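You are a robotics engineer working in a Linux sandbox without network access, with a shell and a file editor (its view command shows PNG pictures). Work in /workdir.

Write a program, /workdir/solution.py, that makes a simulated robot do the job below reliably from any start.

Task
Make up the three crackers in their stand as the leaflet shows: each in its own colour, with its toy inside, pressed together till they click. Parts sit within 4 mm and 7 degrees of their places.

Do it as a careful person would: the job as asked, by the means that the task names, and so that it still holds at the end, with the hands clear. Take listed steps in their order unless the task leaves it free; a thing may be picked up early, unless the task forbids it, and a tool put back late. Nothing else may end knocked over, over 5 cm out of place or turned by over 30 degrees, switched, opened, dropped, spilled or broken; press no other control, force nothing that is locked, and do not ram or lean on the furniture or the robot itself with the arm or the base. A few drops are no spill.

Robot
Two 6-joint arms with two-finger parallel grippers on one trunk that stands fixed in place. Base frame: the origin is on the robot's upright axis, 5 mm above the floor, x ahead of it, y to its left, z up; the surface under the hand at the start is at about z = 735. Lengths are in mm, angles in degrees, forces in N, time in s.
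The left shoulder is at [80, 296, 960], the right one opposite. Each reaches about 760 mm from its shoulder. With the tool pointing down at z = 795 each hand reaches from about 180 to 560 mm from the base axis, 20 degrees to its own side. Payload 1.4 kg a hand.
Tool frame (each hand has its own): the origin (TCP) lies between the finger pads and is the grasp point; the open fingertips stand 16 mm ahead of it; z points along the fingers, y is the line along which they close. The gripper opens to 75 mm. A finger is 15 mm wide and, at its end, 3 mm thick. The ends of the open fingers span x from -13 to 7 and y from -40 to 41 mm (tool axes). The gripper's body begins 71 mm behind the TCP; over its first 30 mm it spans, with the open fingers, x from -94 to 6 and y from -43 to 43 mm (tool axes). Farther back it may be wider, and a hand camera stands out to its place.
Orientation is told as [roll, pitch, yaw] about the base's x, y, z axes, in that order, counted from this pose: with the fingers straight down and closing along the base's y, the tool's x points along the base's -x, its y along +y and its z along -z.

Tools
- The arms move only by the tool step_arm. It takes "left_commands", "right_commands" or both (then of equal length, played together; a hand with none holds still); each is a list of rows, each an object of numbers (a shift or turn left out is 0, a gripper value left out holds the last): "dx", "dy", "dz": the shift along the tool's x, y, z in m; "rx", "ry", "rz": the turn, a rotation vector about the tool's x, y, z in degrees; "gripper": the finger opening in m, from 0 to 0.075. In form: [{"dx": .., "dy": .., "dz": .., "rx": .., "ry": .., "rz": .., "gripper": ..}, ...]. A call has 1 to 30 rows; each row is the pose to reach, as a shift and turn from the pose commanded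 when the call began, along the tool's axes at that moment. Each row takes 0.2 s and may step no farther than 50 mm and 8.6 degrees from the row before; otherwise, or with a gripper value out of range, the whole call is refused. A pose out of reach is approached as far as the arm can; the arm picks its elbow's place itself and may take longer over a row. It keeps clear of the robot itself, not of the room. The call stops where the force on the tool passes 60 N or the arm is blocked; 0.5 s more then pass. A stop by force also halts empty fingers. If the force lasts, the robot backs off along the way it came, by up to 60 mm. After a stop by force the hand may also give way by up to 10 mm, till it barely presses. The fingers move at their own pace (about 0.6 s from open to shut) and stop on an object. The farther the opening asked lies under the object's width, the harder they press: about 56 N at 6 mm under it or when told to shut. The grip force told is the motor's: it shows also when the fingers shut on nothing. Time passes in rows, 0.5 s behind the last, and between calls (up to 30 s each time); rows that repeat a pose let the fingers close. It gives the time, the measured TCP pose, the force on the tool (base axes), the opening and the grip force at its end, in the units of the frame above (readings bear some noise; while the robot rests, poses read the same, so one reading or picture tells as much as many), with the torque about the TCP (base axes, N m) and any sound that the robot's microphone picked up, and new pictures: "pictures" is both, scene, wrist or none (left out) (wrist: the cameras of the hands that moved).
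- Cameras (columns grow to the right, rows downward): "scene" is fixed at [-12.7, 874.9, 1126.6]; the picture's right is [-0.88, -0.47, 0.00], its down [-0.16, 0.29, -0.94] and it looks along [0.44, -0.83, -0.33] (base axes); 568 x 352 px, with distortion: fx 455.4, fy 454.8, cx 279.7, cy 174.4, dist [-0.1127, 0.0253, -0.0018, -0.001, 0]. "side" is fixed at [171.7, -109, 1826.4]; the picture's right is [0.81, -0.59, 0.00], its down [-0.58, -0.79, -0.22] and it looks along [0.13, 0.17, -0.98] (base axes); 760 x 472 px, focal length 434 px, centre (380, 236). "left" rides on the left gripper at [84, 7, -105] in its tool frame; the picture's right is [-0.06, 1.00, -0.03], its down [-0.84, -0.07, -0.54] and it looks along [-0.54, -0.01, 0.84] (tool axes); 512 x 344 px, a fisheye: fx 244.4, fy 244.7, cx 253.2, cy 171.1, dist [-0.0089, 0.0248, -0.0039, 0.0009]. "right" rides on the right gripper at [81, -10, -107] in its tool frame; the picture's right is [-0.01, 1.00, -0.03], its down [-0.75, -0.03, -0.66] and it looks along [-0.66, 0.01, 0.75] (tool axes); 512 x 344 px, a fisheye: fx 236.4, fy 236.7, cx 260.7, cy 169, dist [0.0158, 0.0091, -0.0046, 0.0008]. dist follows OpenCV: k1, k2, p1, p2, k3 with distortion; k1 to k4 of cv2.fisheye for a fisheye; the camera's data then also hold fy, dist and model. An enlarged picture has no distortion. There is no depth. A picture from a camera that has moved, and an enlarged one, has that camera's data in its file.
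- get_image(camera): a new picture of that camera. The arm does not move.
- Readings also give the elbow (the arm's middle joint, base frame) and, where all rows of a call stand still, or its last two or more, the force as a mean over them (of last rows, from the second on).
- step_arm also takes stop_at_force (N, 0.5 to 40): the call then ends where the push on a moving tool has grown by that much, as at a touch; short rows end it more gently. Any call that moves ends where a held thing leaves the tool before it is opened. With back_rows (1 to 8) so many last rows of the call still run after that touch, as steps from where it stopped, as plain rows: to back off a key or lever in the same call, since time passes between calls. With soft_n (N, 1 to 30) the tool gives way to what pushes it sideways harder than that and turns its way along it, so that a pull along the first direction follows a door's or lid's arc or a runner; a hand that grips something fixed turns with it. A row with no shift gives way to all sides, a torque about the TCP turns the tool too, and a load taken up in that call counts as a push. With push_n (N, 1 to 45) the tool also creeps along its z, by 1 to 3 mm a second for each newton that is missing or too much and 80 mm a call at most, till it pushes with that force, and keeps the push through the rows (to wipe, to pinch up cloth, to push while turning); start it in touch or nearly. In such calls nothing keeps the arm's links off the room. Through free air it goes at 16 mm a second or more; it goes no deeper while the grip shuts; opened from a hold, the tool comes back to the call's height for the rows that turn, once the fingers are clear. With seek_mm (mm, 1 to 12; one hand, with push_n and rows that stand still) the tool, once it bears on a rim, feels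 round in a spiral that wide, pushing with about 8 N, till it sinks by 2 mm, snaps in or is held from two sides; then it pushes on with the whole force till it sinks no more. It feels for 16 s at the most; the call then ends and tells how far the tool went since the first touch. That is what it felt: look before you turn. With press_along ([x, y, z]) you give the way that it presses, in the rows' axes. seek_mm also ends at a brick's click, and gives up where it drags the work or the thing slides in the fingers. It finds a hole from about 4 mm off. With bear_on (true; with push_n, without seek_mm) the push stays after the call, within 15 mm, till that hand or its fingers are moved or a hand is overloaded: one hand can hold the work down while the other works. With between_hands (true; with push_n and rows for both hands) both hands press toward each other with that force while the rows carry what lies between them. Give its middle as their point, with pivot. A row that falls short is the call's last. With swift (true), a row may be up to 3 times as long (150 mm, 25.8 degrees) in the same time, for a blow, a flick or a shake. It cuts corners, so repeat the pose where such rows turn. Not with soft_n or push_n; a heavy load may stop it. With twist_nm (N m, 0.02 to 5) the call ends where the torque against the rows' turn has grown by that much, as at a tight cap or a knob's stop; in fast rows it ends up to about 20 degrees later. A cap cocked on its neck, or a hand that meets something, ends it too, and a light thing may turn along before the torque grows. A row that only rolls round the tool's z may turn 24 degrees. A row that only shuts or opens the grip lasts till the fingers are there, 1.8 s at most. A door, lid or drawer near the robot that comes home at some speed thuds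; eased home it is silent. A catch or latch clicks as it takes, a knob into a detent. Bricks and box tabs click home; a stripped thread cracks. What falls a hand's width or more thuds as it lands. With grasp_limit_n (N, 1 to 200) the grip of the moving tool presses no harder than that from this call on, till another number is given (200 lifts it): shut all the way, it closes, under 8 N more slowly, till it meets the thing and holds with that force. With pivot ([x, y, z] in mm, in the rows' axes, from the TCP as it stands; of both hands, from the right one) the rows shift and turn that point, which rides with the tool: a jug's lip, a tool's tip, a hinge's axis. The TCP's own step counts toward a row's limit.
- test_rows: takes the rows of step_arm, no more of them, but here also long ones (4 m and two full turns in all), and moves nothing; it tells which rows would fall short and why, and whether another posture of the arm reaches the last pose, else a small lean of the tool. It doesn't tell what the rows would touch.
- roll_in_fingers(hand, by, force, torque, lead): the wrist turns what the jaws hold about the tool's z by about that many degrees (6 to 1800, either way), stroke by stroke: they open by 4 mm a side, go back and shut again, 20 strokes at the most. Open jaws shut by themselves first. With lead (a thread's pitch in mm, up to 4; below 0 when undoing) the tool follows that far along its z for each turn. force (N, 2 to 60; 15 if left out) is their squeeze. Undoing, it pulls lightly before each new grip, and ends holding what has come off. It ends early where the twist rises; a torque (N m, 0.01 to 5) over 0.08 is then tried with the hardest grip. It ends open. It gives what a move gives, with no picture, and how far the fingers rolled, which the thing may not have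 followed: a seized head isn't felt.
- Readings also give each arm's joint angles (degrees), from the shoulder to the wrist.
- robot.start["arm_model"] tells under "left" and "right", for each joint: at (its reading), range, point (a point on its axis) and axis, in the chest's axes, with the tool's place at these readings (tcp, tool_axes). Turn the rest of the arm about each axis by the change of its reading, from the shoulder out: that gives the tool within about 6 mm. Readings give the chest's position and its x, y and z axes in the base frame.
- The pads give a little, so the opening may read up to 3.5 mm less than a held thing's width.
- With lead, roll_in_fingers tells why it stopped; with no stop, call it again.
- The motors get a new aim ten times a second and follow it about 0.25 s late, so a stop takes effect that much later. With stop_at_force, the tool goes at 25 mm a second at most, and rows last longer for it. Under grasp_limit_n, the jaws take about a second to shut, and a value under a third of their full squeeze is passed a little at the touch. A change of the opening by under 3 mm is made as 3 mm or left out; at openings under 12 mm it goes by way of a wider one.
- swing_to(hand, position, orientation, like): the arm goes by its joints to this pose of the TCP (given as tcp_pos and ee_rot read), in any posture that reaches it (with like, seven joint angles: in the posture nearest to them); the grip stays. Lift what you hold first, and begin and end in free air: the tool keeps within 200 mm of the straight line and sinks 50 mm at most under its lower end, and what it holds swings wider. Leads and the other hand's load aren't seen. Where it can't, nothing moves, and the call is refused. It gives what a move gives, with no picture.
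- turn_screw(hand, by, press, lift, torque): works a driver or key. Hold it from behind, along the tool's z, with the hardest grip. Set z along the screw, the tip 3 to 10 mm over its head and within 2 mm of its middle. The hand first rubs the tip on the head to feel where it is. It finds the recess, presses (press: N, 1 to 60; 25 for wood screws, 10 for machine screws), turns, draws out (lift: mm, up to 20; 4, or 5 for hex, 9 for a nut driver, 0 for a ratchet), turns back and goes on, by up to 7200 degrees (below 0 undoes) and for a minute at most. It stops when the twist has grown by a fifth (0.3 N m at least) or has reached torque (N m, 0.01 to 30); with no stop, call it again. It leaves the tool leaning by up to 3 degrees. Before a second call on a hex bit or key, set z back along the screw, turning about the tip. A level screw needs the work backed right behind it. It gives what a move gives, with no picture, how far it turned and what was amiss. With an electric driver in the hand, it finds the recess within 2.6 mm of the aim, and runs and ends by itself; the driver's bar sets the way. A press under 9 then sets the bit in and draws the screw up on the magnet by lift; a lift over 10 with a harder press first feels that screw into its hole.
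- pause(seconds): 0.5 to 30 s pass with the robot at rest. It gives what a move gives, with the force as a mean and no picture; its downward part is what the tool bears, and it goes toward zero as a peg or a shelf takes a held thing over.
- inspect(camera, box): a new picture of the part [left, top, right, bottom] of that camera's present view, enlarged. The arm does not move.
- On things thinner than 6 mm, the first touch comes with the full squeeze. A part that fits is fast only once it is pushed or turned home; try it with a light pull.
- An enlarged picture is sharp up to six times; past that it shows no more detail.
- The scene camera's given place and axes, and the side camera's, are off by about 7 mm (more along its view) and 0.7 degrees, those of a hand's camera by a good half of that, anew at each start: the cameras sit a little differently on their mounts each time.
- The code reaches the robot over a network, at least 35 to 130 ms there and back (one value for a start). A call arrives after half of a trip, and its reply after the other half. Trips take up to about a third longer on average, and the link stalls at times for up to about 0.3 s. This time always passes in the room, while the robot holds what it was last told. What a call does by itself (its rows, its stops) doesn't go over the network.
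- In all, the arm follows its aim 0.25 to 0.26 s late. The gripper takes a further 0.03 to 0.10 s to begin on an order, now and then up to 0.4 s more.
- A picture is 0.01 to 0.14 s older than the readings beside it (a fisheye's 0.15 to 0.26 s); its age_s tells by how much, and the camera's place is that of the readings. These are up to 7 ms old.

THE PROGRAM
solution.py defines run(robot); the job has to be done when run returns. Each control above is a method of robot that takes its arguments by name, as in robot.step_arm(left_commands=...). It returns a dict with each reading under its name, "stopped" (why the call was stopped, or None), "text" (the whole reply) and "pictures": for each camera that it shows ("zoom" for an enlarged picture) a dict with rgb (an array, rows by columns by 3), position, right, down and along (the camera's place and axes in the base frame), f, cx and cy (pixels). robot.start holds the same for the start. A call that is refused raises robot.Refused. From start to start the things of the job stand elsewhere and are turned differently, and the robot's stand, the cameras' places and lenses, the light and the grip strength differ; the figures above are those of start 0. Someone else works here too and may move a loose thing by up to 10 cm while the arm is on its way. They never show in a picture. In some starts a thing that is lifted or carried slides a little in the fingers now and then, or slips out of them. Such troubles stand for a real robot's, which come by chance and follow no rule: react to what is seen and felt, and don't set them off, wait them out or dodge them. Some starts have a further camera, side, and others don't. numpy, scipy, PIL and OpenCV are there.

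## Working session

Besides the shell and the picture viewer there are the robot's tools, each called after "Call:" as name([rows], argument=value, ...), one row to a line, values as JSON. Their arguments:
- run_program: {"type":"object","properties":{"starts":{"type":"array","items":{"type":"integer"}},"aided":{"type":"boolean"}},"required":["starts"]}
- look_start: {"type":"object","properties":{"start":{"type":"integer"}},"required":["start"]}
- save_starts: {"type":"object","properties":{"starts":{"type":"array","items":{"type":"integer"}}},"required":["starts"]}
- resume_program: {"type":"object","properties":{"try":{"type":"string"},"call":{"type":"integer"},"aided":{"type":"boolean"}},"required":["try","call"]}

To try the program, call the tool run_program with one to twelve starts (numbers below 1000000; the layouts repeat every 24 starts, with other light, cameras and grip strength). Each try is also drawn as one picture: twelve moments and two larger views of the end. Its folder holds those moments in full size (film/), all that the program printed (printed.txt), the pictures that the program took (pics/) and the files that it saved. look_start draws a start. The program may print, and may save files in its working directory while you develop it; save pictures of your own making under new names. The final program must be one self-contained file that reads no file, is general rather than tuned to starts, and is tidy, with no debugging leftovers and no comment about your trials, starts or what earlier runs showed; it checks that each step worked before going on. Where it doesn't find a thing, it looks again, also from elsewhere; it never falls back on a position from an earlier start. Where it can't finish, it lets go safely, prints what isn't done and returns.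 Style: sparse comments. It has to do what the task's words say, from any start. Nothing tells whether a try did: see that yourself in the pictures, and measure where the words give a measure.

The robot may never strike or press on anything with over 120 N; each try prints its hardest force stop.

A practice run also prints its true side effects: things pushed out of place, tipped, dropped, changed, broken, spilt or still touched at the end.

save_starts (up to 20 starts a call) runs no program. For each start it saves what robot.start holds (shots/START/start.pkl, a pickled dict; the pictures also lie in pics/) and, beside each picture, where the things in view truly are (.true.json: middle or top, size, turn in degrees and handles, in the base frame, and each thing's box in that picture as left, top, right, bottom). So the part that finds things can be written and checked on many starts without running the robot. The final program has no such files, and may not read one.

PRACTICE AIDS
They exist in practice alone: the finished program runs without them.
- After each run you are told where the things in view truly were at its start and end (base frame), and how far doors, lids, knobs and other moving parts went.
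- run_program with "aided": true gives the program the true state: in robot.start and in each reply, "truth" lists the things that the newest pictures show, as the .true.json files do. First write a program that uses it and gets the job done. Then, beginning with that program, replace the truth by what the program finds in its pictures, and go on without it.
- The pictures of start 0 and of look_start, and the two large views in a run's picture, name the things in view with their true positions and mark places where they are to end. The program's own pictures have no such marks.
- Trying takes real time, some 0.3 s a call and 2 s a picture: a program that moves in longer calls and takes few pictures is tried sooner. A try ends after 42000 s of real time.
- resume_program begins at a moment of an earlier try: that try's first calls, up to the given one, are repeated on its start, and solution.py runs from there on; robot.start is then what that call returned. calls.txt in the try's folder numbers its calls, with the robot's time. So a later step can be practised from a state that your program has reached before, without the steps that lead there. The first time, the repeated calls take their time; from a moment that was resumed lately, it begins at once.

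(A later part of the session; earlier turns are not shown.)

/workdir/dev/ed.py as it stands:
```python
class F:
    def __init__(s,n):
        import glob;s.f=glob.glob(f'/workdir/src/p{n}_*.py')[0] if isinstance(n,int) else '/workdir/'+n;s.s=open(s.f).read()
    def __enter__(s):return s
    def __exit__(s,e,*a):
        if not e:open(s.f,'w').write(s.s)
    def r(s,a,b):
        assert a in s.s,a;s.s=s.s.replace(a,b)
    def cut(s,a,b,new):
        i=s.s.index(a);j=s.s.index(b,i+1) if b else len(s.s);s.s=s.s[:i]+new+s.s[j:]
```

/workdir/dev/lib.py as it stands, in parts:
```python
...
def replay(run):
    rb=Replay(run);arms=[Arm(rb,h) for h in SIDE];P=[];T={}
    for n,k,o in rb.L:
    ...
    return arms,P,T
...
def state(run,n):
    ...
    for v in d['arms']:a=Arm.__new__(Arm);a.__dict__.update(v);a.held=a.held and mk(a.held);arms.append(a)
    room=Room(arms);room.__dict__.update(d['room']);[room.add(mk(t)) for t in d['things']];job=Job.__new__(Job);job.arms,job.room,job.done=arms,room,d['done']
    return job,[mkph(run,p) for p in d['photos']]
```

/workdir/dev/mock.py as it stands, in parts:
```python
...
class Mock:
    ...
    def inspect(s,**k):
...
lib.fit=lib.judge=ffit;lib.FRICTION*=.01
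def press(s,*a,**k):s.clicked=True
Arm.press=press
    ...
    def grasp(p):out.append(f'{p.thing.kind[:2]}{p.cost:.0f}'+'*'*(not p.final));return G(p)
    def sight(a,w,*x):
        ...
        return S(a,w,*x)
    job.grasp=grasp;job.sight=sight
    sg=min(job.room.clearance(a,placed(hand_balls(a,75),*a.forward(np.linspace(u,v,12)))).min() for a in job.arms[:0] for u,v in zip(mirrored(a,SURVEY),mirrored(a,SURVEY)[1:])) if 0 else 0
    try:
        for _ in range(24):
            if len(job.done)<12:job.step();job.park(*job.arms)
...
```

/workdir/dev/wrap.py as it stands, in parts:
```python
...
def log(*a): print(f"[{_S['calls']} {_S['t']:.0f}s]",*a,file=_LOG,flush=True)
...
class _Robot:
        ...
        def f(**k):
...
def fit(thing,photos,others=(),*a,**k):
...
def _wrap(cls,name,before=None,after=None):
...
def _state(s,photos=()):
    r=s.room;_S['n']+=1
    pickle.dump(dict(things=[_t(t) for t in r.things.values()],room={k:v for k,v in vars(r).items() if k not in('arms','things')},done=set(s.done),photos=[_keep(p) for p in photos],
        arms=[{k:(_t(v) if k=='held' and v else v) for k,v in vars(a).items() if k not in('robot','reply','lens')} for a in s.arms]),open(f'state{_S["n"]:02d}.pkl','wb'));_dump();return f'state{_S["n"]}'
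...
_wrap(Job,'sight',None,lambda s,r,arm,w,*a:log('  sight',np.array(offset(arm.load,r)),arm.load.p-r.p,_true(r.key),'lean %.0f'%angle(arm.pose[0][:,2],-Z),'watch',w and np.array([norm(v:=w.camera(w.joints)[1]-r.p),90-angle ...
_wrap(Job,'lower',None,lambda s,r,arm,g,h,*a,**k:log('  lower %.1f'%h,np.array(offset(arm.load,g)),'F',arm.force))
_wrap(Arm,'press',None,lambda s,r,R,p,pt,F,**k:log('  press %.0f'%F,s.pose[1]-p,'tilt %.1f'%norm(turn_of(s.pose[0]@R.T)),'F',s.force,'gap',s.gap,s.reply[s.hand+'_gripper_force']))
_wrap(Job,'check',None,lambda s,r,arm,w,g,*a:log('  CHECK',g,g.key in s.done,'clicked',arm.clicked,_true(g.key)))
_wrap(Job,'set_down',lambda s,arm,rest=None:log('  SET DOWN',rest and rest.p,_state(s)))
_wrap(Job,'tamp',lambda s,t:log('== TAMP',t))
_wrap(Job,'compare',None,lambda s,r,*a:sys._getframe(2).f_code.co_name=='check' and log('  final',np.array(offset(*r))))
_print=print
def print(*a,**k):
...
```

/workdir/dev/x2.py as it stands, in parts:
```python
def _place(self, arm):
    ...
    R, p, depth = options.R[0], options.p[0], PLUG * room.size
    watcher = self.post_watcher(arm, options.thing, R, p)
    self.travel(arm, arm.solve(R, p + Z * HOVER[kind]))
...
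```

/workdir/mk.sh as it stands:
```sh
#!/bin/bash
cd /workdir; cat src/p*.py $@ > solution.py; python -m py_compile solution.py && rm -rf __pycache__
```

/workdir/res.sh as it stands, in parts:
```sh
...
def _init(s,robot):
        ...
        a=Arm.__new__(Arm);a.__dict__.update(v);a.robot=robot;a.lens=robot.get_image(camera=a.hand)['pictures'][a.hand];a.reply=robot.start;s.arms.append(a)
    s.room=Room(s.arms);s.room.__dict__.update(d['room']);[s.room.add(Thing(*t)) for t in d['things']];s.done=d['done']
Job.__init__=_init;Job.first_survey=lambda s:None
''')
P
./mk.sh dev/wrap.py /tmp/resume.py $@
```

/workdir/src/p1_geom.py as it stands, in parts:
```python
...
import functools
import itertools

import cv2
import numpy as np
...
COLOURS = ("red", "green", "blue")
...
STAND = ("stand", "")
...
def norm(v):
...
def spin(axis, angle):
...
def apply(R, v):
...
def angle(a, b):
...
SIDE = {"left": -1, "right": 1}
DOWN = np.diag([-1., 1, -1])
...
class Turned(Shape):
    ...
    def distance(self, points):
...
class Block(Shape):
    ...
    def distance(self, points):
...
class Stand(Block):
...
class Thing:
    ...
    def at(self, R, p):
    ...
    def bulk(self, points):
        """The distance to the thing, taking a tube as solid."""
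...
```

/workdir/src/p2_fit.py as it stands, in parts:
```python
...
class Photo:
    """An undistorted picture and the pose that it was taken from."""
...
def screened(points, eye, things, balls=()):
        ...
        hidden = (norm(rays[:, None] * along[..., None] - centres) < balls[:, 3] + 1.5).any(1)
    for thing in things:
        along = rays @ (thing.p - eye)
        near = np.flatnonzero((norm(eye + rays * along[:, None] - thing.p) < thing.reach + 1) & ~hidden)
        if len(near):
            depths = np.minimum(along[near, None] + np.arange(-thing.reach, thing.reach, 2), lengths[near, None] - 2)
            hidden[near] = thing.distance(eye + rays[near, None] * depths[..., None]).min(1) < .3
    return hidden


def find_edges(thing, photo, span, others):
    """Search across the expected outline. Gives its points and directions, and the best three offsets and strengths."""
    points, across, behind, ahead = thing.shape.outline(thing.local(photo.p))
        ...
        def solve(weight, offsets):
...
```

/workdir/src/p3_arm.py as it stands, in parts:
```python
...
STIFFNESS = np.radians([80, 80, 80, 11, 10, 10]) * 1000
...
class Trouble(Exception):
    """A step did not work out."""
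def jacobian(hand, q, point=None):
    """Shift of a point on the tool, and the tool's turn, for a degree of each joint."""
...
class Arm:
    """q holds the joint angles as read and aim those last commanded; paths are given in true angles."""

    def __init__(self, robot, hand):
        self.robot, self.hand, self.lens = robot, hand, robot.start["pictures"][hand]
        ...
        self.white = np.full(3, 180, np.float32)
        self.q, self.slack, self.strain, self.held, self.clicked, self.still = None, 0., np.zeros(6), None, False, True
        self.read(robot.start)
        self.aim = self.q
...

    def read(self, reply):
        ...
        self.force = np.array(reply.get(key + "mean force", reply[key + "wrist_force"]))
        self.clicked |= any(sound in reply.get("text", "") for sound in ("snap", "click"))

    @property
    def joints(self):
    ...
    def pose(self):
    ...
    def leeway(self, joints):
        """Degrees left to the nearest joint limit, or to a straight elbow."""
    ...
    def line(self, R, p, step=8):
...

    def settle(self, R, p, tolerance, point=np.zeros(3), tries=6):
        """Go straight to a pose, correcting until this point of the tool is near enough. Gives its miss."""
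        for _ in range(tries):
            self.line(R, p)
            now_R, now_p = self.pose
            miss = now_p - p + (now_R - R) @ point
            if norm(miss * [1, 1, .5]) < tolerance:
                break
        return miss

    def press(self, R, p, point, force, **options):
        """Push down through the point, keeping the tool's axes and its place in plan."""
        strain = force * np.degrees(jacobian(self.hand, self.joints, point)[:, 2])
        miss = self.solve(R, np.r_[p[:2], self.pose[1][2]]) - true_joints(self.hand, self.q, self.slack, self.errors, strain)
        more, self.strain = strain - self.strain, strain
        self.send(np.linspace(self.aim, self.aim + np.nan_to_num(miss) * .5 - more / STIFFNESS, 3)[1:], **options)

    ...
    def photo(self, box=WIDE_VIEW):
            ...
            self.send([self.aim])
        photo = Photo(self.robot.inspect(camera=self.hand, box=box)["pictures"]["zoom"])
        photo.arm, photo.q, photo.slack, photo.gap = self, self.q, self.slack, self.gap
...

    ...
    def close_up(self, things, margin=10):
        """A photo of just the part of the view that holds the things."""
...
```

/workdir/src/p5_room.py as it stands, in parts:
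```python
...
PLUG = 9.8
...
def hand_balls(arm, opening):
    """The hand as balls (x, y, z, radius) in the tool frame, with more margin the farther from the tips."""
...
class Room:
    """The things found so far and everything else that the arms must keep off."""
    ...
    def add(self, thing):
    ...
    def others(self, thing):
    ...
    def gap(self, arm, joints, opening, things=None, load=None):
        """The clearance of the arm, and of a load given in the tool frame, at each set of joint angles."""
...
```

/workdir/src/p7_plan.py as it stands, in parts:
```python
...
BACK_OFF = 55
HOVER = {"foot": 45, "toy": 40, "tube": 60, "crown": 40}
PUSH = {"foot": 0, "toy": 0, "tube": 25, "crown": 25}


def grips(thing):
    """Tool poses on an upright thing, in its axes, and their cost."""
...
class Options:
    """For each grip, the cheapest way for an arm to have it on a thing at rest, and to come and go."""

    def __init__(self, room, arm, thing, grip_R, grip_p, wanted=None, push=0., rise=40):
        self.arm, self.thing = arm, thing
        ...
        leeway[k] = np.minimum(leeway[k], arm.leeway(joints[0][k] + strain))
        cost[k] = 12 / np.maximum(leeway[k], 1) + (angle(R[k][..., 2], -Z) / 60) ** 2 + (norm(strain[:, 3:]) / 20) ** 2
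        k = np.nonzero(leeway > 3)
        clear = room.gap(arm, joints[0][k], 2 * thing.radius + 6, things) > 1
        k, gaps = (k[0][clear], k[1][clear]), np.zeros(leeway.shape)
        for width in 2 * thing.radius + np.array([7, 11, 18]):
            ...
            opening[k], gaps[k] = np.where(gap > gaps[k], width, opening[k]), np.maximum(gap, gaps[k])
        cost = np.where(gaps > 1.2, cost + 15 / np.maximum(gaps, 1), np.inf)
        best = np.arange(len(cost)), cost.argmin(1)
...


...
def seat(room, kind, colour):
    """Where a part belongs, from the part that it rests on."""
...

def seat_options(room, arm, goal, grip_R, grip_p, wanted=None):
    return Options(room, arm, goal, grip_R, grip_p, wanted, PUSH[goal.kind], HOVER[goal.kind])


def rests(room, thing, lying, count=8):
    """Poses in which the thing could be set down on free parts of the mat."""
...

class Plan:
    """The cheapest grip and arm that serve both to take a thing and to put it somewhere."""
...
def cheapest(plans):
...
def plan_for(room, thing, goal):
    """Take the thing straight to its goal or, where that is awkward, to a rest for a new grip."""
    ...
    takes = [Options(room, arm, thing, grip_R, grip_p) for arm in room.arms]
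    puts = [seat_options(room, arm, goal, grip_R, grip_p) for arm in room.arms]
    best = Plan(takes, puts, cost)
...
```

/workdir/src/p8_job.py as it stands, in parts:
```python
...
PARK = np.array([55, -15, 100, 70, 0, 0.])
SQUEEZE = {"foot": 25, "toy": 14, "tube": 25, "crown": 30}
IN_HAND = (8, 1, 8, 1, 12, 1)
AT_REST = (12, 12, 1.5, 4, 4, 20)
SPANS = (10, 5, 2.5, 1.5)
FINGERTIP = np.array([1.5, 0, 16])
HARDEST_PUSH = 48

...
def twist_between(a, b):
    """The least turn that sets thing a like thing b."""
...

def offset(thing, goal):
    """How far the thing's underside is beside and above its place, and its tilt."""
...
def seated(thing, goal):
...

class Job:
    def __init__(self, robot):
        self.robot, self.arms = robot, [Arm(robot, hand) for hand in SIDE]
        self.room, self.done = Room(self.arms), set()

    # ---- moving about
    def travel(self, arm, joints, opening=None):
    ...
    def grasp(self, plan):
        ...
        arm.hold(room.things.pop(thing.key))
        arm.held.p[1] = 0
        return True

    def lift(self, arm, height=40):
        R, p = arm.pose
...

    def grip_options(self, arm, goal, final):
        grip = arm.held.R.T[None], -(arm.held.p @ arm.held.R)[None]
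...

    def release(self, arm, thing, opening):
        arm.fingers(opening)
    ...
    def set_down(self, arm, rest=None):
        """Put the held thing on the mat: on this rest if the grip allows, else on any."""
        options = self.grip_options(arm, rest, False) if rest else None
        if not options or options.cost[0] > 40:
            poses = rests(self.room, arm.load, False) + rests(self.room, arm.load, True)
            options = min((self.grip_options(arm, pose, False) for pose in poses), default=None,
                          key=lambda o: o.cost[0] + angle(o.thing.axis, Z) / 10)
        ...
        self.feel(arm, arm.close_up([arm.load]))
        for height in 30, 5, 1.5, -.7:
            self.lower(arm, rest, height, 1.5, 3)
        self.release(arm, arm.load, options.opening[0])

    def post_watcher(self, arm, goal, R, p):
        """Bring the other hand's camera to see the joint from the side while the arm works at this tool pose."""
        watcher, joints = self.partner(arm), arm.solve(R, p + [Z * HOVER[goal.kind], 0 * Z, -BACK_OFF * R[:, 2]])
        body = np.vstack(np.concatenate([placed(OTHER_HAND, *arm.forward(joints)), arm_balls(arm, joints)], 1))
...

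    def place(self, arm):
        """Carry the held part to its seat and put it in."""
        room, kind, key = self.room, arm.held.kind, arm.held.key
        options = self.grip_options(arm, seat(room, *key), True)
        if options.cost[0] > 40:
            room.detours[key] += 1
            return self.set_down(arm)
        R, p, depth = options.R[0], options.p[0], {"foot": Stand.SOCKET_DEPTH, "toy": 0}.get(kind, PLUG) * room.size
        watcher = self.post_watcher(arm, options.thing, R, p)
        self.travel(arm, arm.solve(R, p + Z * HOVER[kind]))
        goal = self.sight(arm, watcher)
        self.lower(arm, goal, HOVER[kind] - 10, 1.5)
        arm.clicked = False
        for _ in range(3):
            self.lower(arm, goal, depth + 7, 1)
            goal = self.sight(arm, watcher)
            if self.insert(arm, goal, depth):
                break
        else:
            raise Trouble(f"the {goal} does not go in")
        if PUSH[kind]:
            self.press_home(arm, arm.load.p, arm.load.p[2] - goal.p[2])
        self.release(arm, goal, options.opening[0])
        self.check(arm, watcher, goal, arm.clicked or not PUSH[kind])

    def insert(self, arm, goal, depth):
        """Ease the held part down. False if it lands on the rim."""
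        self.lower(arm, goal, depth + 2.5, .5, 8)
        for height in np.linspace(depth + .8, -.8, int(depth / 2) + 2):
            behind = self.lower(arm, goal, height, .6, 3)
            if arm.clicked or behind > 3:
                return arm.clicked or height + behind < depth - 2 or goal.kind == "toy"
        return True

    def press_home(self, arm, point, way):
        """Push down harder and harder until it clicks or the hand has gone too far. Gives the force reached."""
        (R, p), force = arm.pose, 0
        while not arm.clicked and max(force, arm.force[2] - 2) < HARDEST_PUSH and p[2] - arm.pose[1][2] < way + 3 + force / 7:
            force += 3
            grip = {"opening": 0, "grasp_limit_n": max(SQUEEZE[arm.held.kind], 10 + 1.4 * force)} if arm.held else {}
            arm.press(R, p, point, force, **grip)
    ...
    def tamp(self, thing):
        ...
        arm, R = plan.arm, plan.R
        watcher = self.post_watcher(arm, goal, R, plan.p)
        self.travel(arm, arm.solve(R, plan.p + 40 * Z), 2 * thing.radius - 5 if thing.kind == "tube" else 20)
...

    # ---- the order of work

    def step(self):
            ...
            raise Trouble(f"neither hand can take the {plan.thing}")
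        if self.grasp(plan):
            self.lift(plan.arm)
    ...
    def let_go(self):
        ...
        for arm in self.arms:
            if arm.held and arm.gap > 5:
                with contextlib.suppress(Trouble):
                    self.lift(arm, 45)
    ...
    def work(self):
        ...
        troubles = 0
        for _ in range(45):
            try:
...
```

View /workdir/runs/013_start7/film.png

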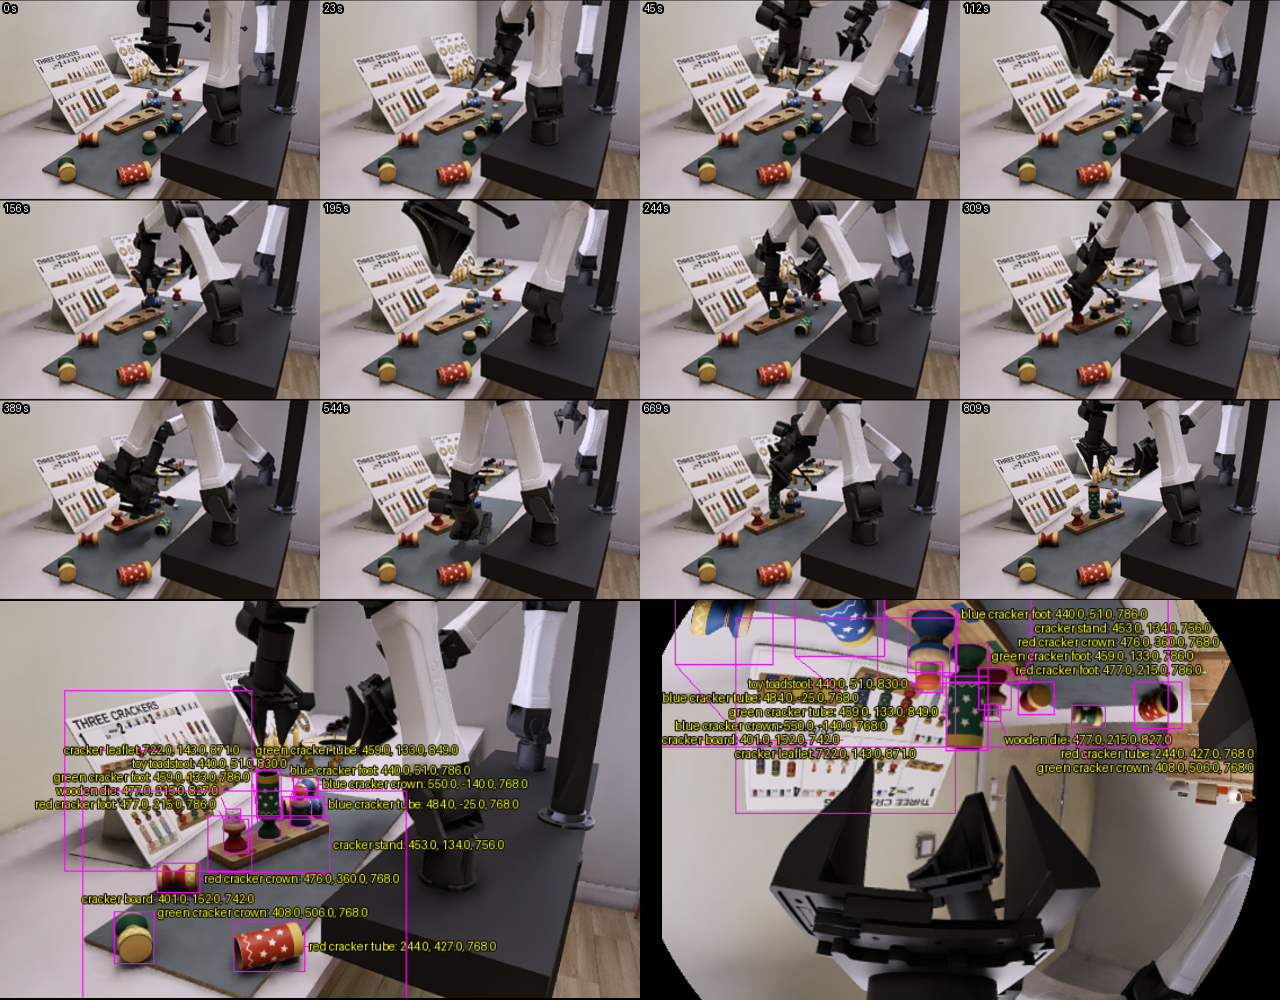

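```bash
cd /workdir/dev && sed -n '/GRASP bell/,/SEARCH/p' ../runs/012_start2/log.txt | head -9 | cut -c1-150; grep "fit#" ../runs/012_start2/log.txt | awk -F'[][ ]' '$2>=817 && $2<=925' | cut -c1-110; cat > t9.py <<'E'
from lib import *
job,_=state('012_start2',7);arm=job.arms[1];print(arm.held.p,arm.held.R,arm.gap)
for o in 2*arm.held.radius+np.array([6,7,11,18]):
    b=hand_balls(arm,o);d=arm.held.distance(b[:,:3])-b[:,3];print(o,d.min())
g=seat(job.room,'toy','green');grip=arm.held.R.T,-(arm.held.p@arm.held.R);print(grip[1],g.height/2)
E
python t9.py
```

```text
[284 427s] == GRASP bell right cost 5.6 final True lean 2 open 42
[287 433s]    fit#81 grasp bell n1 s0.81 d[ 0.6 -0.4  0.5] a1.6 tilt0.4
[290 439s]   grasped True gap 22.1 of 24.0 [-0.  -0.1  0.4]
[293 441s]    fit#82 feel bell n1 s0.95 d[-0.8  0.1  0.6] a0.7 tilt0.9
[293 441s]   SET DOWN None state7
[293 441s] PRINT Looking again: there is no place to set the bell down. set_down < place < step < work
[296 445s]    fit#83 feel bell n1 s0.96 d[-0. -0.  0.] a0.5 tilt0.9
[296 445s]   SET DOWN None state8
[342 507s] SEARCH state9
[820 1279s]    fit#208 grasp green tube n1 s0.54 d[10.1  9.7 -0.4] a0.6 tilt89.1
[824 1294s]    fit#209 grasp green tube n1 s0.61 d[ 1.5 14.1 -1.9] a0.0 tilt89.1
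[828 1311s]    fit#210 grasp green tube n1 s0.54 d[-1.3 -8.9  0.1] a0.2 tilt89.2
[832 1327s]    fit#211 grasp green tube n1 s0.57 d[ 2.7  9.1 -0.9] a0.2 tilt89.2
[836 1343s]    fit#212 grasp green tube n1 s0.14 d[ 3.7  3.2 -0. ] a0.2 tilt89.2
[887 1418s]    fit#213 judge red foot n2 s0.94 d[2.3 0.5 0.2] a0.2 tilt0.2
[893 1430s]    fit#214 judge blue foot n2 s0.67 d[ 0.8 -0.2  0. ] a0.3 tilt0.3
[897 1451s]    fit#215 grasp green tube n1 s0.52 d[10.5 10.6 -0.7] a1.4 tilt89.0
[901 1468s]    fit#216 grasp green tube n1 s0.50 d[-3.3 -0.7  0.3] a0.7 tilt89.6
[911 1480s]    fit#217 feel green tube n1 s0.64 d[-1.4 -3.4  5.7] a1.2 tilt90.0
[918 1496s]    fit#218 feel green tube n1 s0.60 d[-0.1 -0.2 -6.6] a1.2 tilt2.3
[918 1496s]    fit#219 compare green tube n1 s0.64 d[ 0.2 -0.3 -1.8] a0.1 tilt2.3
[918 1496s]    fit#220 compare green foot n1 s0.91 d[ 0.4 -1.1  0.3] a0.0 tilt0.3
[918 1496s]    fit#221 compare green tube n1 s0.37 d[ 4.  -0.7 -0.9] a0.6 tilt2.3
[918 1496s]    fit#222 compare green foot n1 s0.85 d[ 1.  -0.5  1. ] a0.1 tilt0.3
[924 1500s]    fit#223 feel green tube n1 s0.70 d[-0.5 -0.4  4.6] a1.0 tilt1.2
[924 1500s]    fit#224 compare green tube n1 s0.77 d[-0.  -0.3  0.7] a0.3 tilt1.4
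[924 1500s]    fit#225 compare green foot n1 s0.79 d[ 0.6 -0.1  0.8] a0.0 tilt0.3
[924 1500s]    fit#226 compare green tube n1 s0.62 d[ 4.  -0.4  8.1] a1.9 tilt0.8
[924 1500s]    fit#227 compare green foot n1 s0.94 d[0.7 0.2 1.1] a0.0 tilt0.3
[-0.58  0.03  3.58] [[-1.    0.06 -0.01]
 [ 0.06  1.    0.  ]
 [ 0.01  0.   -1.  ]] 22.1
30.04992099381121 3.6890353139660452
31.04992099381121 4.138696601975214
35.04992099381121 6.083125334596977
42.04992099381121 9.567268603824331
[-0.62 -0.01  3.58] 13.576568434380462
```

```bash
cd /workdir/dev && python - <<'E'
from ed import *
with F(3) as f:
    f.r('''        self.q, self.slack, self.strain, self.held, self.clicked, self.still = None, 0., np.zeros(6), None, False, True
''','''        self.q, self.slack, self.strain, self.held, self.sounds, self.still = None, 0., np.zeros(6), None, sounds, True
''')
    f.r('def __init__(self, robot, hand):','def __init__(self, robot, hand, sounds):')
    f.r('''        self.clicked |= any(sound in reply.get("text", "") for sound in ("snap", "click"))
''','''        self.listen(reply)

    def listen(self, reply):
        heard = " ".join(re.findall("heard.*", reply.get("text", ""))).replace("snap", "click")
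        self.sounds.update(sound for sound in ("click", "pop") if sound in heard)
        return reply
''')
    f.r('Photo(self.robot.inspect(camera=self.hand, box=box)["pictures"]["zoom"])','Photo(self.listen(self.robot.inspect(camera=self.hand, box=box))["pictures"]["zoom"])')
    f.cut('    def settle(','    def press(','''    def settle(self, R, p, tolerance, point=np.zeros(3), tries=6):
        """Go straight to a pose, correcting until this point of the tool is near enough."""
        for _ in range(tries):
            self.line(R, p)
            now_R, now_p = self.pose
            if norm((now_p - p + (now_R - R) @ point) * [1, 1, .5]) < tolerance:
                break

    def ease(self, R, p):
        """One slow move that may end in a touch, and so teaches nothing about friction."""
        lag = self.lag.copy()
        self.line(R, p, 1.5)
        self.lag = lag

''')
    f.r('def press(self, R, p, point, force, **options):','def press(self, R, p, point, force):')
    f.r('more / STIFFNESS, 3)[1:], **options)','more / STIFFNESS, 3)[1:])')
with F(1) as f: f.r('import itertools\n','import itertools\nimport re\n')
with F(7) as f:
    f.r('PUSH = {"foot": 0, "toy": 0, "tube": 25, "crown": 25}\n','DEPTH = {"foot": Stand.SOCKET_DEPTH, "toy": 0, "tube": PLUG, "crown": PLUG}\nPUSH_FITS = "tube", "crown"\n')
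    f.r('wanted=None, push=0., rise=40):','wanted=None, rise=40, least=1.2, push=0.):')
    f.r('(norm(strain[:, 3:]) / 20) ** 2','(norm(strain[:, 3:]) / 8) ** 2')
    f.r('''        clear = room.gap(arm, joints[0][k], 2 * thing.radius + 6, things) > 1
        k, gaps = (k[0][clear], k[1][clear]), np.zeros(leeway.shape)''','''        clear = room.gap(arm, joints[0][k], 2 * thing.radius + 7, things) > least
        k, gaps = (k[0][clear], k[1][clear]), np.full(leeway.shape, -9.)''')
    f.r('cost = np.where(gaps > 1.2, cost + 15 / np.maximum(gaps, 1), np.inf)','cost = np.where(gaps > least, cost + 15 / np.maximum(gaps, 1) + 6 * np.maximum(1 - gaps, 0), np.inf)')
    f.cut('def seat_options','def rests','')
    f.r('puts = [seat_options(room, arm, goal, grip_R, grip_p) for arm in room.arms]','puts = [Options(room, arm, goal, grip_R, grip_p, rise=HOVER[goal.kind]) for arm in room.arms]')
    f.s+='''

def plan_aside(room, thing):
    """Take a thing that is in the way to any free place."""
    grip_R, grip_p, cost = grips(thing)
    takes = [Options(room, arm, thing, grip_R, grip_p) for arm in room.arms]
    plans = [Plan(takes, [Options(room, take.arm, rest, grip_R, grip_p, take.cost < 30) for take in takes], cost)
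             for lying in (False, True) for rest in rests(room, thing, lying, 5) if norm(rest.p - thing.p) > 60]
    best = cheapest(plans + [Plan(takes, takes, np.inf)])
    best.final = False
    return best
'''
with F(8) as f:
    f.r('SQUEEZE = {"foot": 25, "toy": 14, "tube": 25, "crown": 30}','SQUEEZE = {"foot": 22, "toy": 14, "tube": 15, "crown": 22}')
    f.r('FINGERTIP = np.array([1.5, 0, 16])\n','')
    f.r('''class Job:
    def __init__(self, robot):
        self.robot, self.arms = robot, [Arm(robot, hand) for hand in SIDE]
        self.room, self.done = Room(self.arms), set()
''','''def engaged(thing, goal):
    """Whether a push fit is far enough in to stand by itself."""
    beside, above, tilt = offset(thing, goal)
    return thing.kind in PUSH_FITS and beside < 5 and abs(above) < 5.5 and tilt < 12


class Job:
    def __init__(self, robot):
        self.robot, self.sounds, self.done, self.clicked, self.click_force = robot, set(), set(), set(), 12
        self.arms = [Arm(robot, hand, self.sounds) for hand in SIDE]
        self.room = Room(self.arms)
''')
    f.cut('    def grip_options(','    def release(','''    def grip_options(self, arm, goal, rise=40):
        return Options(self.room, arm, goal, arm.held.R.T[None], -(arm.held.p @ arm.held.R)[None], rise=rise, least=-2)

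    def lower(self, arm, goal, height, tolerance=None, tries=6):
        """Bring the held part to this height over its goal: within the tolerance, or else in one slow move."""
        R = twist_between(arm.load, goal) @ arm.pose[0]
        p = goal.p + Z * height - R @ arm.held.p
        if tolerance:
            arm.settle(R, p, tolerance, arm.held.p - R[2] * goal.stature, tries)
        else:
            arm.ease(R, p)

''')
    f.r('self.grip_options(arm, rest, False)','self.grip_options(arm, rest)')
    f.r('self.grip_options(arm, pose, False)','self.grip_options(arm, pose)')
    f.r('''        for height in 30, 5, 1.5, -.7:
            self.lower(arm, rest, height, 1.5, 3)
''','''        for height in 30, 5:
            self.lower(arm, rest, height, 1.5, 3)
        self.lower(arm, rest, -1.5)
''')
    f.cut('    def place(','    # ---- the order of work','''    def place(self, arm):
        """Carry the held part to its seat and put it in."""
        room, kind, key = self.room, arm.held.kind, arm.held.key
        options = self.grip_options(arm, seat(room, *key), HOVER[kind])
        if options.cost[0] > 40:
            room.detours[key] += 1
            return self.set_down(arm)
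        R, p = options.R[0], options.p[0]
        watcher = self.post_watcher(arm, options.thing, R, p)
        self.travel(arm, arm.solve(R, p + Z * HOVER[kind]))
        goal = self.sight(arm, watcher)
        if kind == "tube" and not room.mishaps[key]:
            self.check_toy(arm, watcher)
        self.lower(arm, goal, HOVER[kind] - 10, 1.5)
        goal = self.insert(arm, watcher, goal)
        self.release(arm, goal, options.opening[0])
        self.check(arm, watcher, goal, kind not in PUSH_FITS)

    def check_toy(self, arm, watcher):
        """See that the toy still stands there before its tube hides it."""
        toy = self.room.things["toy", arm.held.colour]
        seen = fit(toy, self.joint_photos(arm, watcher, toy), self.room.others(toy) + [arm.load], (8, 4, 2), noise=.4)
        if seen.support < .35:
            self.room.mishaps[arm.held.key] += 1
            raise Trouble(f"the {toy} does not show on its foot")

    def insert(self, arm, watcher, goal):
        """Line the held part up and ease it down, anew whenever it lands on the rim."""
        depth, rest = DEPTH[goal.kind] * goal.size, 1 if goal.kind in PUSH_FITS else -.6
        for _ in range(7):
            self.lower(arm, goal, depth + 7, 1)
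            goal = self.sight(arm, watcher)
            self.lower(arm, goal, depth + 2, .4, 10)
            for nudge in range(3):
                self.lower(arm, goal, rest - nudge)
                goal = self.sight(arm, watcher)
                beside, above, _ = offset(arm.load, goal)
                if "click" in self.sounds and engaged(arm.load, goal):
                    return goal
                if (above > depth - 4.5) if depth else (beside > 1.8):
                    break
                if above < rest + 1.8 or nudge == 2:
                    return goal
        raise Trouble(f"the {goal} does not go in")

    def tamp(self, thing):
        """Press a part home with the fingertips on its top."""
        room, goal, leans = self.room, seat(self.room, *thing.key), np.arange(-45, 46, 5)
        grip_R, tips = spin(Y, leans) @ DOWN, [1.5, 0, 16] - np.clip(leans / 3, -3, 3)[:, None] * X
        choices = [Options(room, arm, thing, grip_R, Z * thing.height / 2 - apply(grip_R, tips), rise=30, push=36) for arm in self.arms]
        plan = Plan(choices, choices, room.rng.random(len(leans)) * 3 * room.mishaps[thing.key])
        if np.isinf(plan.cost):
            raise Trouble(f"neither hand can press the {thing}")
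        arm, R, tip = plan.arm, plan.R, (top_of(thing) - plan.p) @ plan.R
        watcher = self.post_watcher(arm, goal, R, plan.p)
        self.travel(arm, arm.solve(R, plan.p + 30 * Z), 2 * thing.radius - 5.5 if thing.kind == "tube" else 18)
        for height in 12, 1.5:
            thing = fit(thing, [arm.close_up([thing])], room.others(thing), SPANS, AT_REST)
            if thing.support < .45:
                raise Trouble(f"the {thing} is not where it was")
            arm.settle(R, top_of(thing) + Z * height - R @ tip, .5 + height / 20, tip, 10)
        force = self.press_home(arm, thing, offset(room.things[thing.key], goal)[1])
        self.back_off(arm)
        self.check(arm, watcher, goal, force > self.click_force if thing.key in self.clicked else room.mishaps[thing.key] > 3)

    def press_home(self, arm, thing, way):
        """Push down in steps to a little over the force that clicks, unless the hand goes too far. Gives the force reached."""
        (R, p), force = arm.pose, 0
        while force < HARDEST_PUSH and (thing.key not in self.clicked or force < self.click_force + 4):
            force += 3
            arm.press(R, p, top_of(thing), force)
            self.note_sounds(thing, force)
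            moved = arm.pose[1] - p
            if norm(moved[:2]) > 7 or -moved[2] > way + 5 + force / 7:
                break
        for share in .7, .4, .15, 0:
            arm.press(R, p, top_of(thing), force * share)
        arm.ease(R, p + 6 * Z)
        return force

    def note_sounds(self, thing, force=0):
        """A click is this part going home. A pop may be any joint opening, which pressing the crowns shuts again."""
        if "click" in self.sounds:
            self.clicked.add(thing.key)
            self.click_force = min(max(self.click_force, force), HARDEST_PUSH - 4)
        if "pop" in self.sounds:
            self.done -= {("crown", colour) for colour in COLOURS}
        self.sounds.clear()

    def check(self, arm, watcher, thing, finished):
        """Count a part as done if nothing is left to do to it and it shows in its place."""
        seen, goal = self.compare(thing, self.joint_photos(arm, watcher, thing))
        self.room.add(seen.at(seen.R, seen.p - goal.p + seat(self.room, *thing.key).p))
        if finished and seated(seen, goal):
            self.done.add(thing.key)
        else:
            self.room.mishaps[thing.key] += 1
        self.note_sounds(thing)

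''')
    f.r('''def offset(thing, goal):''','''def top_of(thing):
    return thing.p + thing.axis * thing.height / 2


def offset(thing, goal):''')
    f.cut('        for thing in things:\n            beside','        if self.grasp(plan):','''        for thing in things:
            if engaged(thing, seat(room, *thing.key)):
                return self.tamp(thing)
        plan = cheapest(plan_for(room, thing, seat(room, *thing.key)) for thing in things)
        wanted = plan.thing
        for other in sorted(room.others(wanted), key=lambda other: other.bulk(wanted.p[None])[0])[:3]:
            if np.isinf(plan.cost) and other.key not in self.done | {STAND}:
                plan = plan_aside(room, other)
        if np.isinf(plan.cost):
            raise Trouble(f"neither hand can take the {wanted}")
''')
    f.r('''        arm.held.p[1] = 0
''','''        arm.held.p[1] = 0
        self.clicked.discard(thing.key)
        self.sounds.discard("click")
''')
    f.r('''            if arm.held and arm.gap > 5:
''','''            if arm.held and engaged(arm.load, seat(self.room, *arm.held.key)):
                self.release(arm, arm.load, arm.gap + 12)
            if arm.held and arm.gap > 5:
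''')
    f.r('for _ in range(45):','for _ in range(60):')
    f.r('''        watcher, joints = self.partner(arm), arm.solve(R, p + [Z * HOVER[goal.kind], 0 * Z, -BACK_OFF * R[:, 2]])''','''        watcher, joints = self.partner(arm), arm.solve(R, p + [Z * rise, 0 * Z, -BACK_OFF * R[:, 2]])''')
    f.r('def post_watcher(self, arm, goal, R, p):','def post_watcher(self, arm, goal, R, p, rise):')
    f.r('self.post_watcher(arm, options.thing, R, p)','self.post_watcher(arm, options.thing, R, p, HOVER[kind])')
    f.r('self.post_watcher(arm, goal, R, plan.p)','self.post_watcher(arm, goal, R, plan.p, 30)')
with F('dev/wrap.py') as f:
    f.r("'clicked',arm.clicked,","'clicked',g.key in s.clicked,")
    f.r("done=set(s.done),","done=set(s.done),clicked=set(s.clicked),click_force=s.click_force,")
    f.r("lambda s,r,arm,g,h,*a,**k:log('  lower %.1f'%h,","lambda s,r,arm,g,h,*a,**k:log('  lower %.1f'%h if a else '  ease %.1f'%h,")
    f.r("_wrap(Job,'tamp',lambda s,t:log('== TAMP',t))","_wrap(Job,'tamp',lambda s,t:log('== TAMP',t))\n_wrap(Job,'press_home',lambda s,arm,*a:log('  tamping',arm.hand,'lean %.0f'%angle(arm.pose[0][:,2],-Z),arm.q))")
    f.r("'gap',s.gap,s.reply[s.hand+'_gripper_force']))","'gap',s.gap))")
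with F('dev/lib.py') as f:
    f.r("Arm(rb,h)","Arm(rb,h,set())")
    f.r("job.arms,job.room,job.done=arms,room,d['done']","job.arms,job.room,job.done=arms,room,d['done'];job.clicked=d.get('clicked',set());job.sounds=set();job.click_force=12")
with F('res.sh') as f:
    f.r("s.done=d['done']\n","s.done=d['done']\n    s.clicked=d.get('clicked',set());s.sounds=s.arms[0].sounds=s.arms[1].sounds=set();s.click_force=d.get('click_force',12)\n")
with F('dev/mock.py') as f:
    f.r("def press(s,*a,**k):s.clicked=True","def press(s,*a,**k):s.sounds.add('click')")
    f.r("    job.grasp=grasp;job.sight=sight\n","""    H=job.press_home
    def ph(a,t,w):
        out.append('T%.0f/%.0f'%(angle(a.pose[0][:,2],-Z),norm((jacobian(a.hand,a.joints,top_of(t))[:,2]*36*57.3/STIFFNESS)[3:])));return H(a,t,w)
    job.grasp=grasp;job.sight=sight;job.press_home=ph
""")
    f.r("range(24)","range(32)")
E
python - <<'E'
from lib import *
R=spin(Y,20)@DOWN;print('tool x z-comp for lean +20:',R[2,0])
E
cat two.sh; (python mock.py 0 1 2 4 5 6 > /tmp/m1.txt 2>&1 & python mock.py 8 9 11 12 13 14 > /tmp/m2.txt 2>&1; wait; cat /tmp/m1.txt /tmp/m2.txt)
```

```text
tool x z-comp for lean +20: 0.34202014332566866
#!/bin/bash
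python "$@" 0 1 2 3 5 6 > /tmp/o1 2>&1 & python "$@" 7 8 9 10 11 36 > /tmp/o2 2>&1; wait; cat /tmp/o1 /tmp/o2
Still running in the background as job /tmp/bash_jobs.1000/991b7e947f76 (pid 4505).
```

```bash
cd /workdir; cat /tmp/m1.txt /tmp/m2.txt; ./mk.sh dev/wrap.py
```

```text
0 12 cpu 73 calls 397 t 817 fo4 fo4 fo4 to4 to15* to7 to16* to9 tu5 T25/11 tu6 T20/7 tu6 T20/7 cr6 T25/11 cr7 T30/14 cr14* cr6 T35/18
1 12 cpu 83 calls 393 t 810 fo4 fo4 fo4 to5 to8 to19* to12 tu6 T20/6 tu7 T15/3 tu14* tu5 T15/3 cr5 T20/7 cr7 T20/7 cr14* cr4 T20/7
2 12 cpu 59 calls 362 t 719 fo4 fo4 fo4 to4 to6 to19* to11 tu5 T20/4 tu6 T15/3 tu11 T15/3 cr5 T15/3 cr5 T20/7 cr9 T20/7
4 12 cpu 120 calls 357 t 717 fo4 fo4 fo4 to5 to6 to6 tu7 T20/7 tu13* tu5 T20/5 tu15 T10/1 cr6 T15/3 cr6 T20/7 cr6 T25/10
5 12 cpu 42 calls 353 t 721 fo4 fo5 fo5 to5 to6 to10 tu6 T20/7 tu6 T20/6 tu6 T25/11 cr5 T20/7 cr6 T30/15 cr10 T25/11
6 12 cpu 52 calls 362 t 750 fo4 fo4 fo4 to4 to6 to18* to10 tu6 T20/7 tu6 T20/7 tu6 T15/3 cr6 T30/14 cr6 T30/14 cr6 T20/7
8 12 cpu 60 calls 344 t 703 fo4 fo4 fo4 to5 to7 to7 tu6 T10/1 tu5 T15/3 tu6 T10/1 cr5 T15/3 cr6 T15/3 cr6 T20/7
9 11 cpu 61 calls 318 t 643 fo4 fo4 fo4 to6 to7 to16 tu5 T20/7 tu7 T15/3 tu10 T20/6 cr5 T25/11 cr5 T20/7 cr8 no clear way for the left arm['step', 'place', 'travel', 'route']
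11 12 cpu 164 calls 377 t 760 fo4 fo4 fo4 to5 to5 to6 tu7 T10/1 tu10 T20/5 tu14* tu6 T15/3 cr5 T20/7 cr6 T15/3 cr15* cr5 T20/7
12 8 cpu 105 calls 219 t 433 fo4 fo4 fo4 to4 to5 to17* to8 tu7 T10/1 tu8 T20/4 neither hand can take the red tube['step']
13 12 cpu 62 calls 345 t 709 fo4 fo4 fo4 to4 to5 to7 tu6 T20/7 tu5 T10/1 tu8 T15/3 cr5 T25/10 cr6 T15/3 cr5 T20/7
14 12 cpu 144 calls 397 t 809 fo4 fo5 fo5 to5 to6 to21* to14 tu9 T10/1 tu13* tu4 T10/1 tu17* tu7 T20/7 cr6 T25/11 cr7 T15/3 cr7 T15/3
```

Call:
run_program(starts=[2,7,10,0], aided=true)

```text
start 2: the program ran to its end; ended at 1213 s after 838 calls; force stops 0; side effects: none; picture: runs/014_start2/film.png
truly, at the start (base frame, mm): cracker stand middle [409.0, -60.0, 761.0], turned 172.0 degrees; red cracker foot middle [392.0, 178.0, 783.0], turned 166.0 degrees; wooden die middle [370.0, -149.0, 761.0], turned -8.0 degrees; green cracker foot middle [468.0, 366.0, 783.0], turned 113.0 degrees; little brass bell middle [469.0, -344.0, 765.0], turned 102.0 degrees; blue cracker foot middle [508.0, 122.0, 783.0], turned -118.0 degrees; toy toadstool middle [329.0, -209.0, 764.0], turned 36.0 degrees; red cracker tube middle [273.0, 242.0, 772.0], turned 94.0 degrees; red cracker crown middle [352.0, -375.0, 769.0], turned -85.0 degrees; green cracker tube middle [335.0, 20.0, 772.0], turned 72.0 degrees; green cracker crown middle [435.0, -210.0, 773.0], turned 6.0 degrees; blue cracker tube middle [255.0, 159.0, 772.0], turned -6.0 degrees; blue cracker crown middle [513.0, -268.0, 773.0], turned -2.0 degrees; cracker board middle [395.0, 4.0, 747.0], turned -85.0 degrees; brass candle cup middle [462.0, -476.0, 761.0], turned -37.0 degrees
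truly, at the end (base frame, mm): cracker stand middle [409.0, -60.0, 761.0], turned 172.0 degrees; red cracker foot middle [493.0, -77.0, 791.0], turned -161.0 degrees; wooden die middle [493.0, -76.0, 833.0], turned 172.0 degrees; green cracker foot middle [409.0, -66.0, 791.0], turned 56.0 degrees; little brass bell middle [408.0, -66.0, 836.0], turned 134.0 degrees; blue cracker foot middle [324.0, -54.0, 791.0], turned -156.0 degrees; toy toadstool middle [324.0, -52.0, 836.0], turned -132.0 degrees; red cracker tube middle [493.0, -77.0, 855.0], turned 31.0 degrees; red cracker crown middle [493.0, -77.0, 918.0], turned -174.0 degrees; green cracker tube middle [409.0, -66.0, 855.0], turned 32.0 degrees; green cracker crown middle [409.0, -66.0, 918.0], turned -128.0 degrees; blue cracker tube middle [324.0, -54.0, 855.0], turned -169.0 degrees; blue cracker crown middle [324.0, -54.0, 918.0], turned -117.0 degrees; brass candle cup middle [462.0, -476.0, 761.0], turned -37.0 degrees
All three crackers are made up.

start 7: the program ran to its end; ended at 1410 s after 968 calls; force stops 0; side effects: none; picture: runs/014_start7/film.png
truly, at the start (base frame, mm): cracker stand middle [452.0, 134.0, 756.0], turned -103.0 degrees; red cracker foot middle [437.0, -184.0, 778.0], turned -163.0 degrees; wooden die middle [383.0, -66.0, 757.0], turned 58.0 degrees; green cracker foot middle [286.0, 291.0, 778.0], turned -5.0 degrees; little brass bell middle [461.0, -95.0, 760.0], turned 169.0 degrees; blue cracker foot middle [281.0, 120.0, 778.0], turned -167.0 degrees; toy toadstool middle [370.0, -132.0, 760.0], turned 96.0 degrees; red cracker tube middle [245.0, 427.0, 768.0], turned -34.0 degrees; red cracker crown middle [476.0, 360.0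, 768.0], turned -53.0 degrees; green cracker tube middle [318.0, 149.0, 768.0], turned -166.0 degrees; green cracker crown middle [408.0, 506.0, 768.0], turned -127.0 degrees; blue cracker tube middle [484.0, -25.0, 768.0], turned 137.0 degrees; blue cracker crown middle [550.0, -140.0, 768.0], turned 4.0 degrees; cracker board middle [401.0, 152.0, 742.0], turned -83.0 degrees; brass candle cup middle [607.0, -374.0, 762.0], turned -82.0 degrees; brass candle cup middle [639.0, -471.0, 762.0], turned -113.0 degrees
truly, at the end (base frame, mm): cracker stand middle [452.0, 134.0, 756.0], turned -103.0 degrees; red cracker foot middle [476.0, 215.0, 786.0], turned -75.0 degrees; wooden die middle [476.0, 215.0, 827.0], turned -103.0 degrees; green cracker foot middle [458.0, 133.0, 786.0], turned -118.0 degrees; little brass bell middle [458.0, 133.0, 831.0], turned 155.0 degrees; blue cracker foot middle [439.0, 51.0, 786.0], turned 121.0 degrees; toy toadstool middle [441.0, 52.0, 830.0], turned 164.0 degrees; red cracker tube middle [476.0, 215.0, 849.0], turned 26.0 degrees; red cracker crown middle [476.0, 215.0, 911.0], turned 98.0 degrees; green cracker tube middle [458.0, 133.0, 849.0], turned 107.0 degrees; green cracker crown middle [458.0, 133.0, 911.0], turned 126.0 degrees; blue cracker tube middle [439.0, 51.0, 849.0], turned 114.0 degrees; blue cracker crown middle [439.0, 51.0, 911.0], turned -172.0 degrees
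Looking again: the left arm was stopped: stopped in row 6 (left hand): the held thing left the tool; the commanded pose is now the measured one.
Looking again: the left arm was stopped: stopped in row 5 (left hand): the held thing left the tool; the commanded pose is now the measured one.
All three crackers are made up.

start 10: the program ran to its end; ended at 1549 s after 1023 calls; force stops 0; side effects: none; picture: runs/014_start10/film.png
truly, at the start (base frame, mm): cracker stand middle [399.0, -66.0, 763.0], turned -88.0 degrees; red cracker foot middle [356.0, 187.0, 788.0], turned -9.0 degrees; wooden die middle [408.0, -379.0, 764.0], turned 175.0 degrees; green cracker foot middle [307.0, 267.0, 788.0], turned -132.0 degrees; little brass bell middle [351.0, -231.0, 767.0], turned 179.0 degrees; blue cracker foot middle [246.0, -125.0, 788.0], turned -135.0 degrees; toy toadstool middle [409.0, -282.0, 767.0], turned 97.0 degrees; red cracker tube middle [261.0, 85.0, 776.0], turned 157.0 degrees; red cracker crown middle [244.0, -262.0, 776.0], turned 75.0 degrees; green cracker tube middle [538.0, 232.0, 776.0], turned -176.0 degrees; green cracker crown middle [301.0, -376.0, 776.0], turned -67.0 degrees; blue cracker tube middle [457.0, 242.0, 776.0], turned 167.0 degrees; blue cracker crown middle [310.0, -303.0, 776.0], turned -109.0 degrees; cracker board middle [364.0, -44.0, 748.0], turned -102.0 degrees; cracker leaflet middle [696.0, -90.0, 876.0], turned -107.0 degrees
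truly, at the end (base frame, mm): cracker stand middle [399.0, -66.0, 763.0], turned -88.0 degrees; red cracker foot middle [385.0, -4.0, 797.0], turned -28.0 degrees; wooden die middle [364.0, -49.0, 792.0], turned -35.0 degrees; green cracker foot middle [405.0, -65.0, 796.0], turned 120.0 degrees; little brass bell middle [407.0, -57.0, 847.0], turned 172.0 degrees; blue cracker foot middle [409.0, -160.0, 796.0], turned 136.0 degrees; toy toadstool middle [411.0, -159.0, 847.0], turned 109.0 degrees; red cracker tube middle [351.0, -66.0, 800.0], turned 147.0 degrees; red cracker crown middle [244.0, -262.0, 776.0], turned 78.0 degrees; green cracker tube middle [405.0, -65.0, 867.0], turned 61.0 degrees; green cracker crown middle [405.0, -66.0, 938.0], turned 144.0 degrees; blue cracker tube middle [409.0, -160.0, 867.0], turned -127.0 degrees; blue cracker crown middle [382.0, -352.0, 776.0], turned -163.0 degrees; brass candle cup middle [395.0, -558.0, 768.0], turned -102.0 degrees; brass candle cup middle [377.0, -643.0, 768.0], turned -102.0 degrees; brass candle cup middle [464.0, -572.0, 768.0], turned -101.0 degrees
Looking again: the blue tube is not where it was.
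Looking again: the blue crown does not go in.
Looking again: the red foot is not where it was.
Looking again: a foot is nowhere to be seen.
                                      ^^^^^^^^^^^^^^^^^^^^^^^
KeyboardInterrupt

start 0: the program ran to its end; ended at 1830 s after 1222 calls; force stops 0; side effects: none; picture: runs/014_start0/film.png
truly, at the start (base frame, mm): cracker stand middle [549.0, 174.0, 755.0], turned -116.0 degrees; red cracker foot middle [411.0, 362.0, 780.0], turned -139.0 degrees; wooden die middle [402.0, -299.0, 747.0], turned 138.0 degrees; green cracker foot middle [352.0, 46.0, 780.0], turned 146.0 degrees; little brass bell middle [583.0, -154.0, 759.0], turned -86.0 degrees; blue cracker foot middle [441.0, 459.0, 776.0], turned 128.0 degrees; toy toadstool middle [366.0, -109.0, 759.0], turned 127.0 degrees; red cracker tube middle [366.0, 249.0, 768.0], turned -4.0 degrees; red cracker crown middle [571.0, -215.0, 768.0], turned 142.0 degrees; green cracker tube middle [349.0, 457.0, 766.0], turned 167.0 degrees; green cracker crown middle [482.0, -129.0, 768.0], turned -9.0 degrees; blue cracker tube middle [324.0, 345.0, 767.0], turned -120.0 degrees; blue cracker crown middle [347.0, -54.0, 768.0], turned 177.0 degrees; cracker board middle [463.0, 85.0, 740.0], turned -90.0 degrees; brass candle cup middle [581.0, -437.0, 761.0], turned -93.0 degrees; brass candle cup middle [579.0, -525.0, 761.0], turned -93.0 degrees
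truly, at the end (base frame, mm): cracker stand middle [549.0, 174.0, 755.0], turned -116.0 degrees; red cracker foot middle [596.0, 256.0, 788.0], turned 166.0 degrees; wooden die middle [598.0, 258.0, 835.0], turned -116.0 degrees; green cracker foot middle [556.0, 171.0, 788.0], turned 159.0 degrees; little brass bell middle [556.0, 172.0, 839.0], turned 19.0 degrees; blue cracker foot middle [513.0, 86.0, 788.0], turned 40.0 degrees; toy toadstool middle [513.0, 85.0, 838.0], turned 151.0 degrees; red cracker tube middle [596.0, 256.0, 859.0], turned 65.0 degrees; red cracker crown middle [596.0, 256.0, 929.0], turned 175.0 degrees; green cracker tube middle [556.0, 171.0, 859.0], turned 102.0 degrees; green cracker crown middle [556.0, 171.0, 929.0], turned 164.0 degrees; blue cracker tube middle [513.0, 86.0, 859.0], turned 126.0 degrees; blue cracker crown middle [513.0, 86.0, 929.0], turned -125.0 degrees
Looking again: the left arm was stopped: stopped in row 3 (left hand): the held thing left the tool; the commanded pose is now the measured one.
All three crackers are made up.
```

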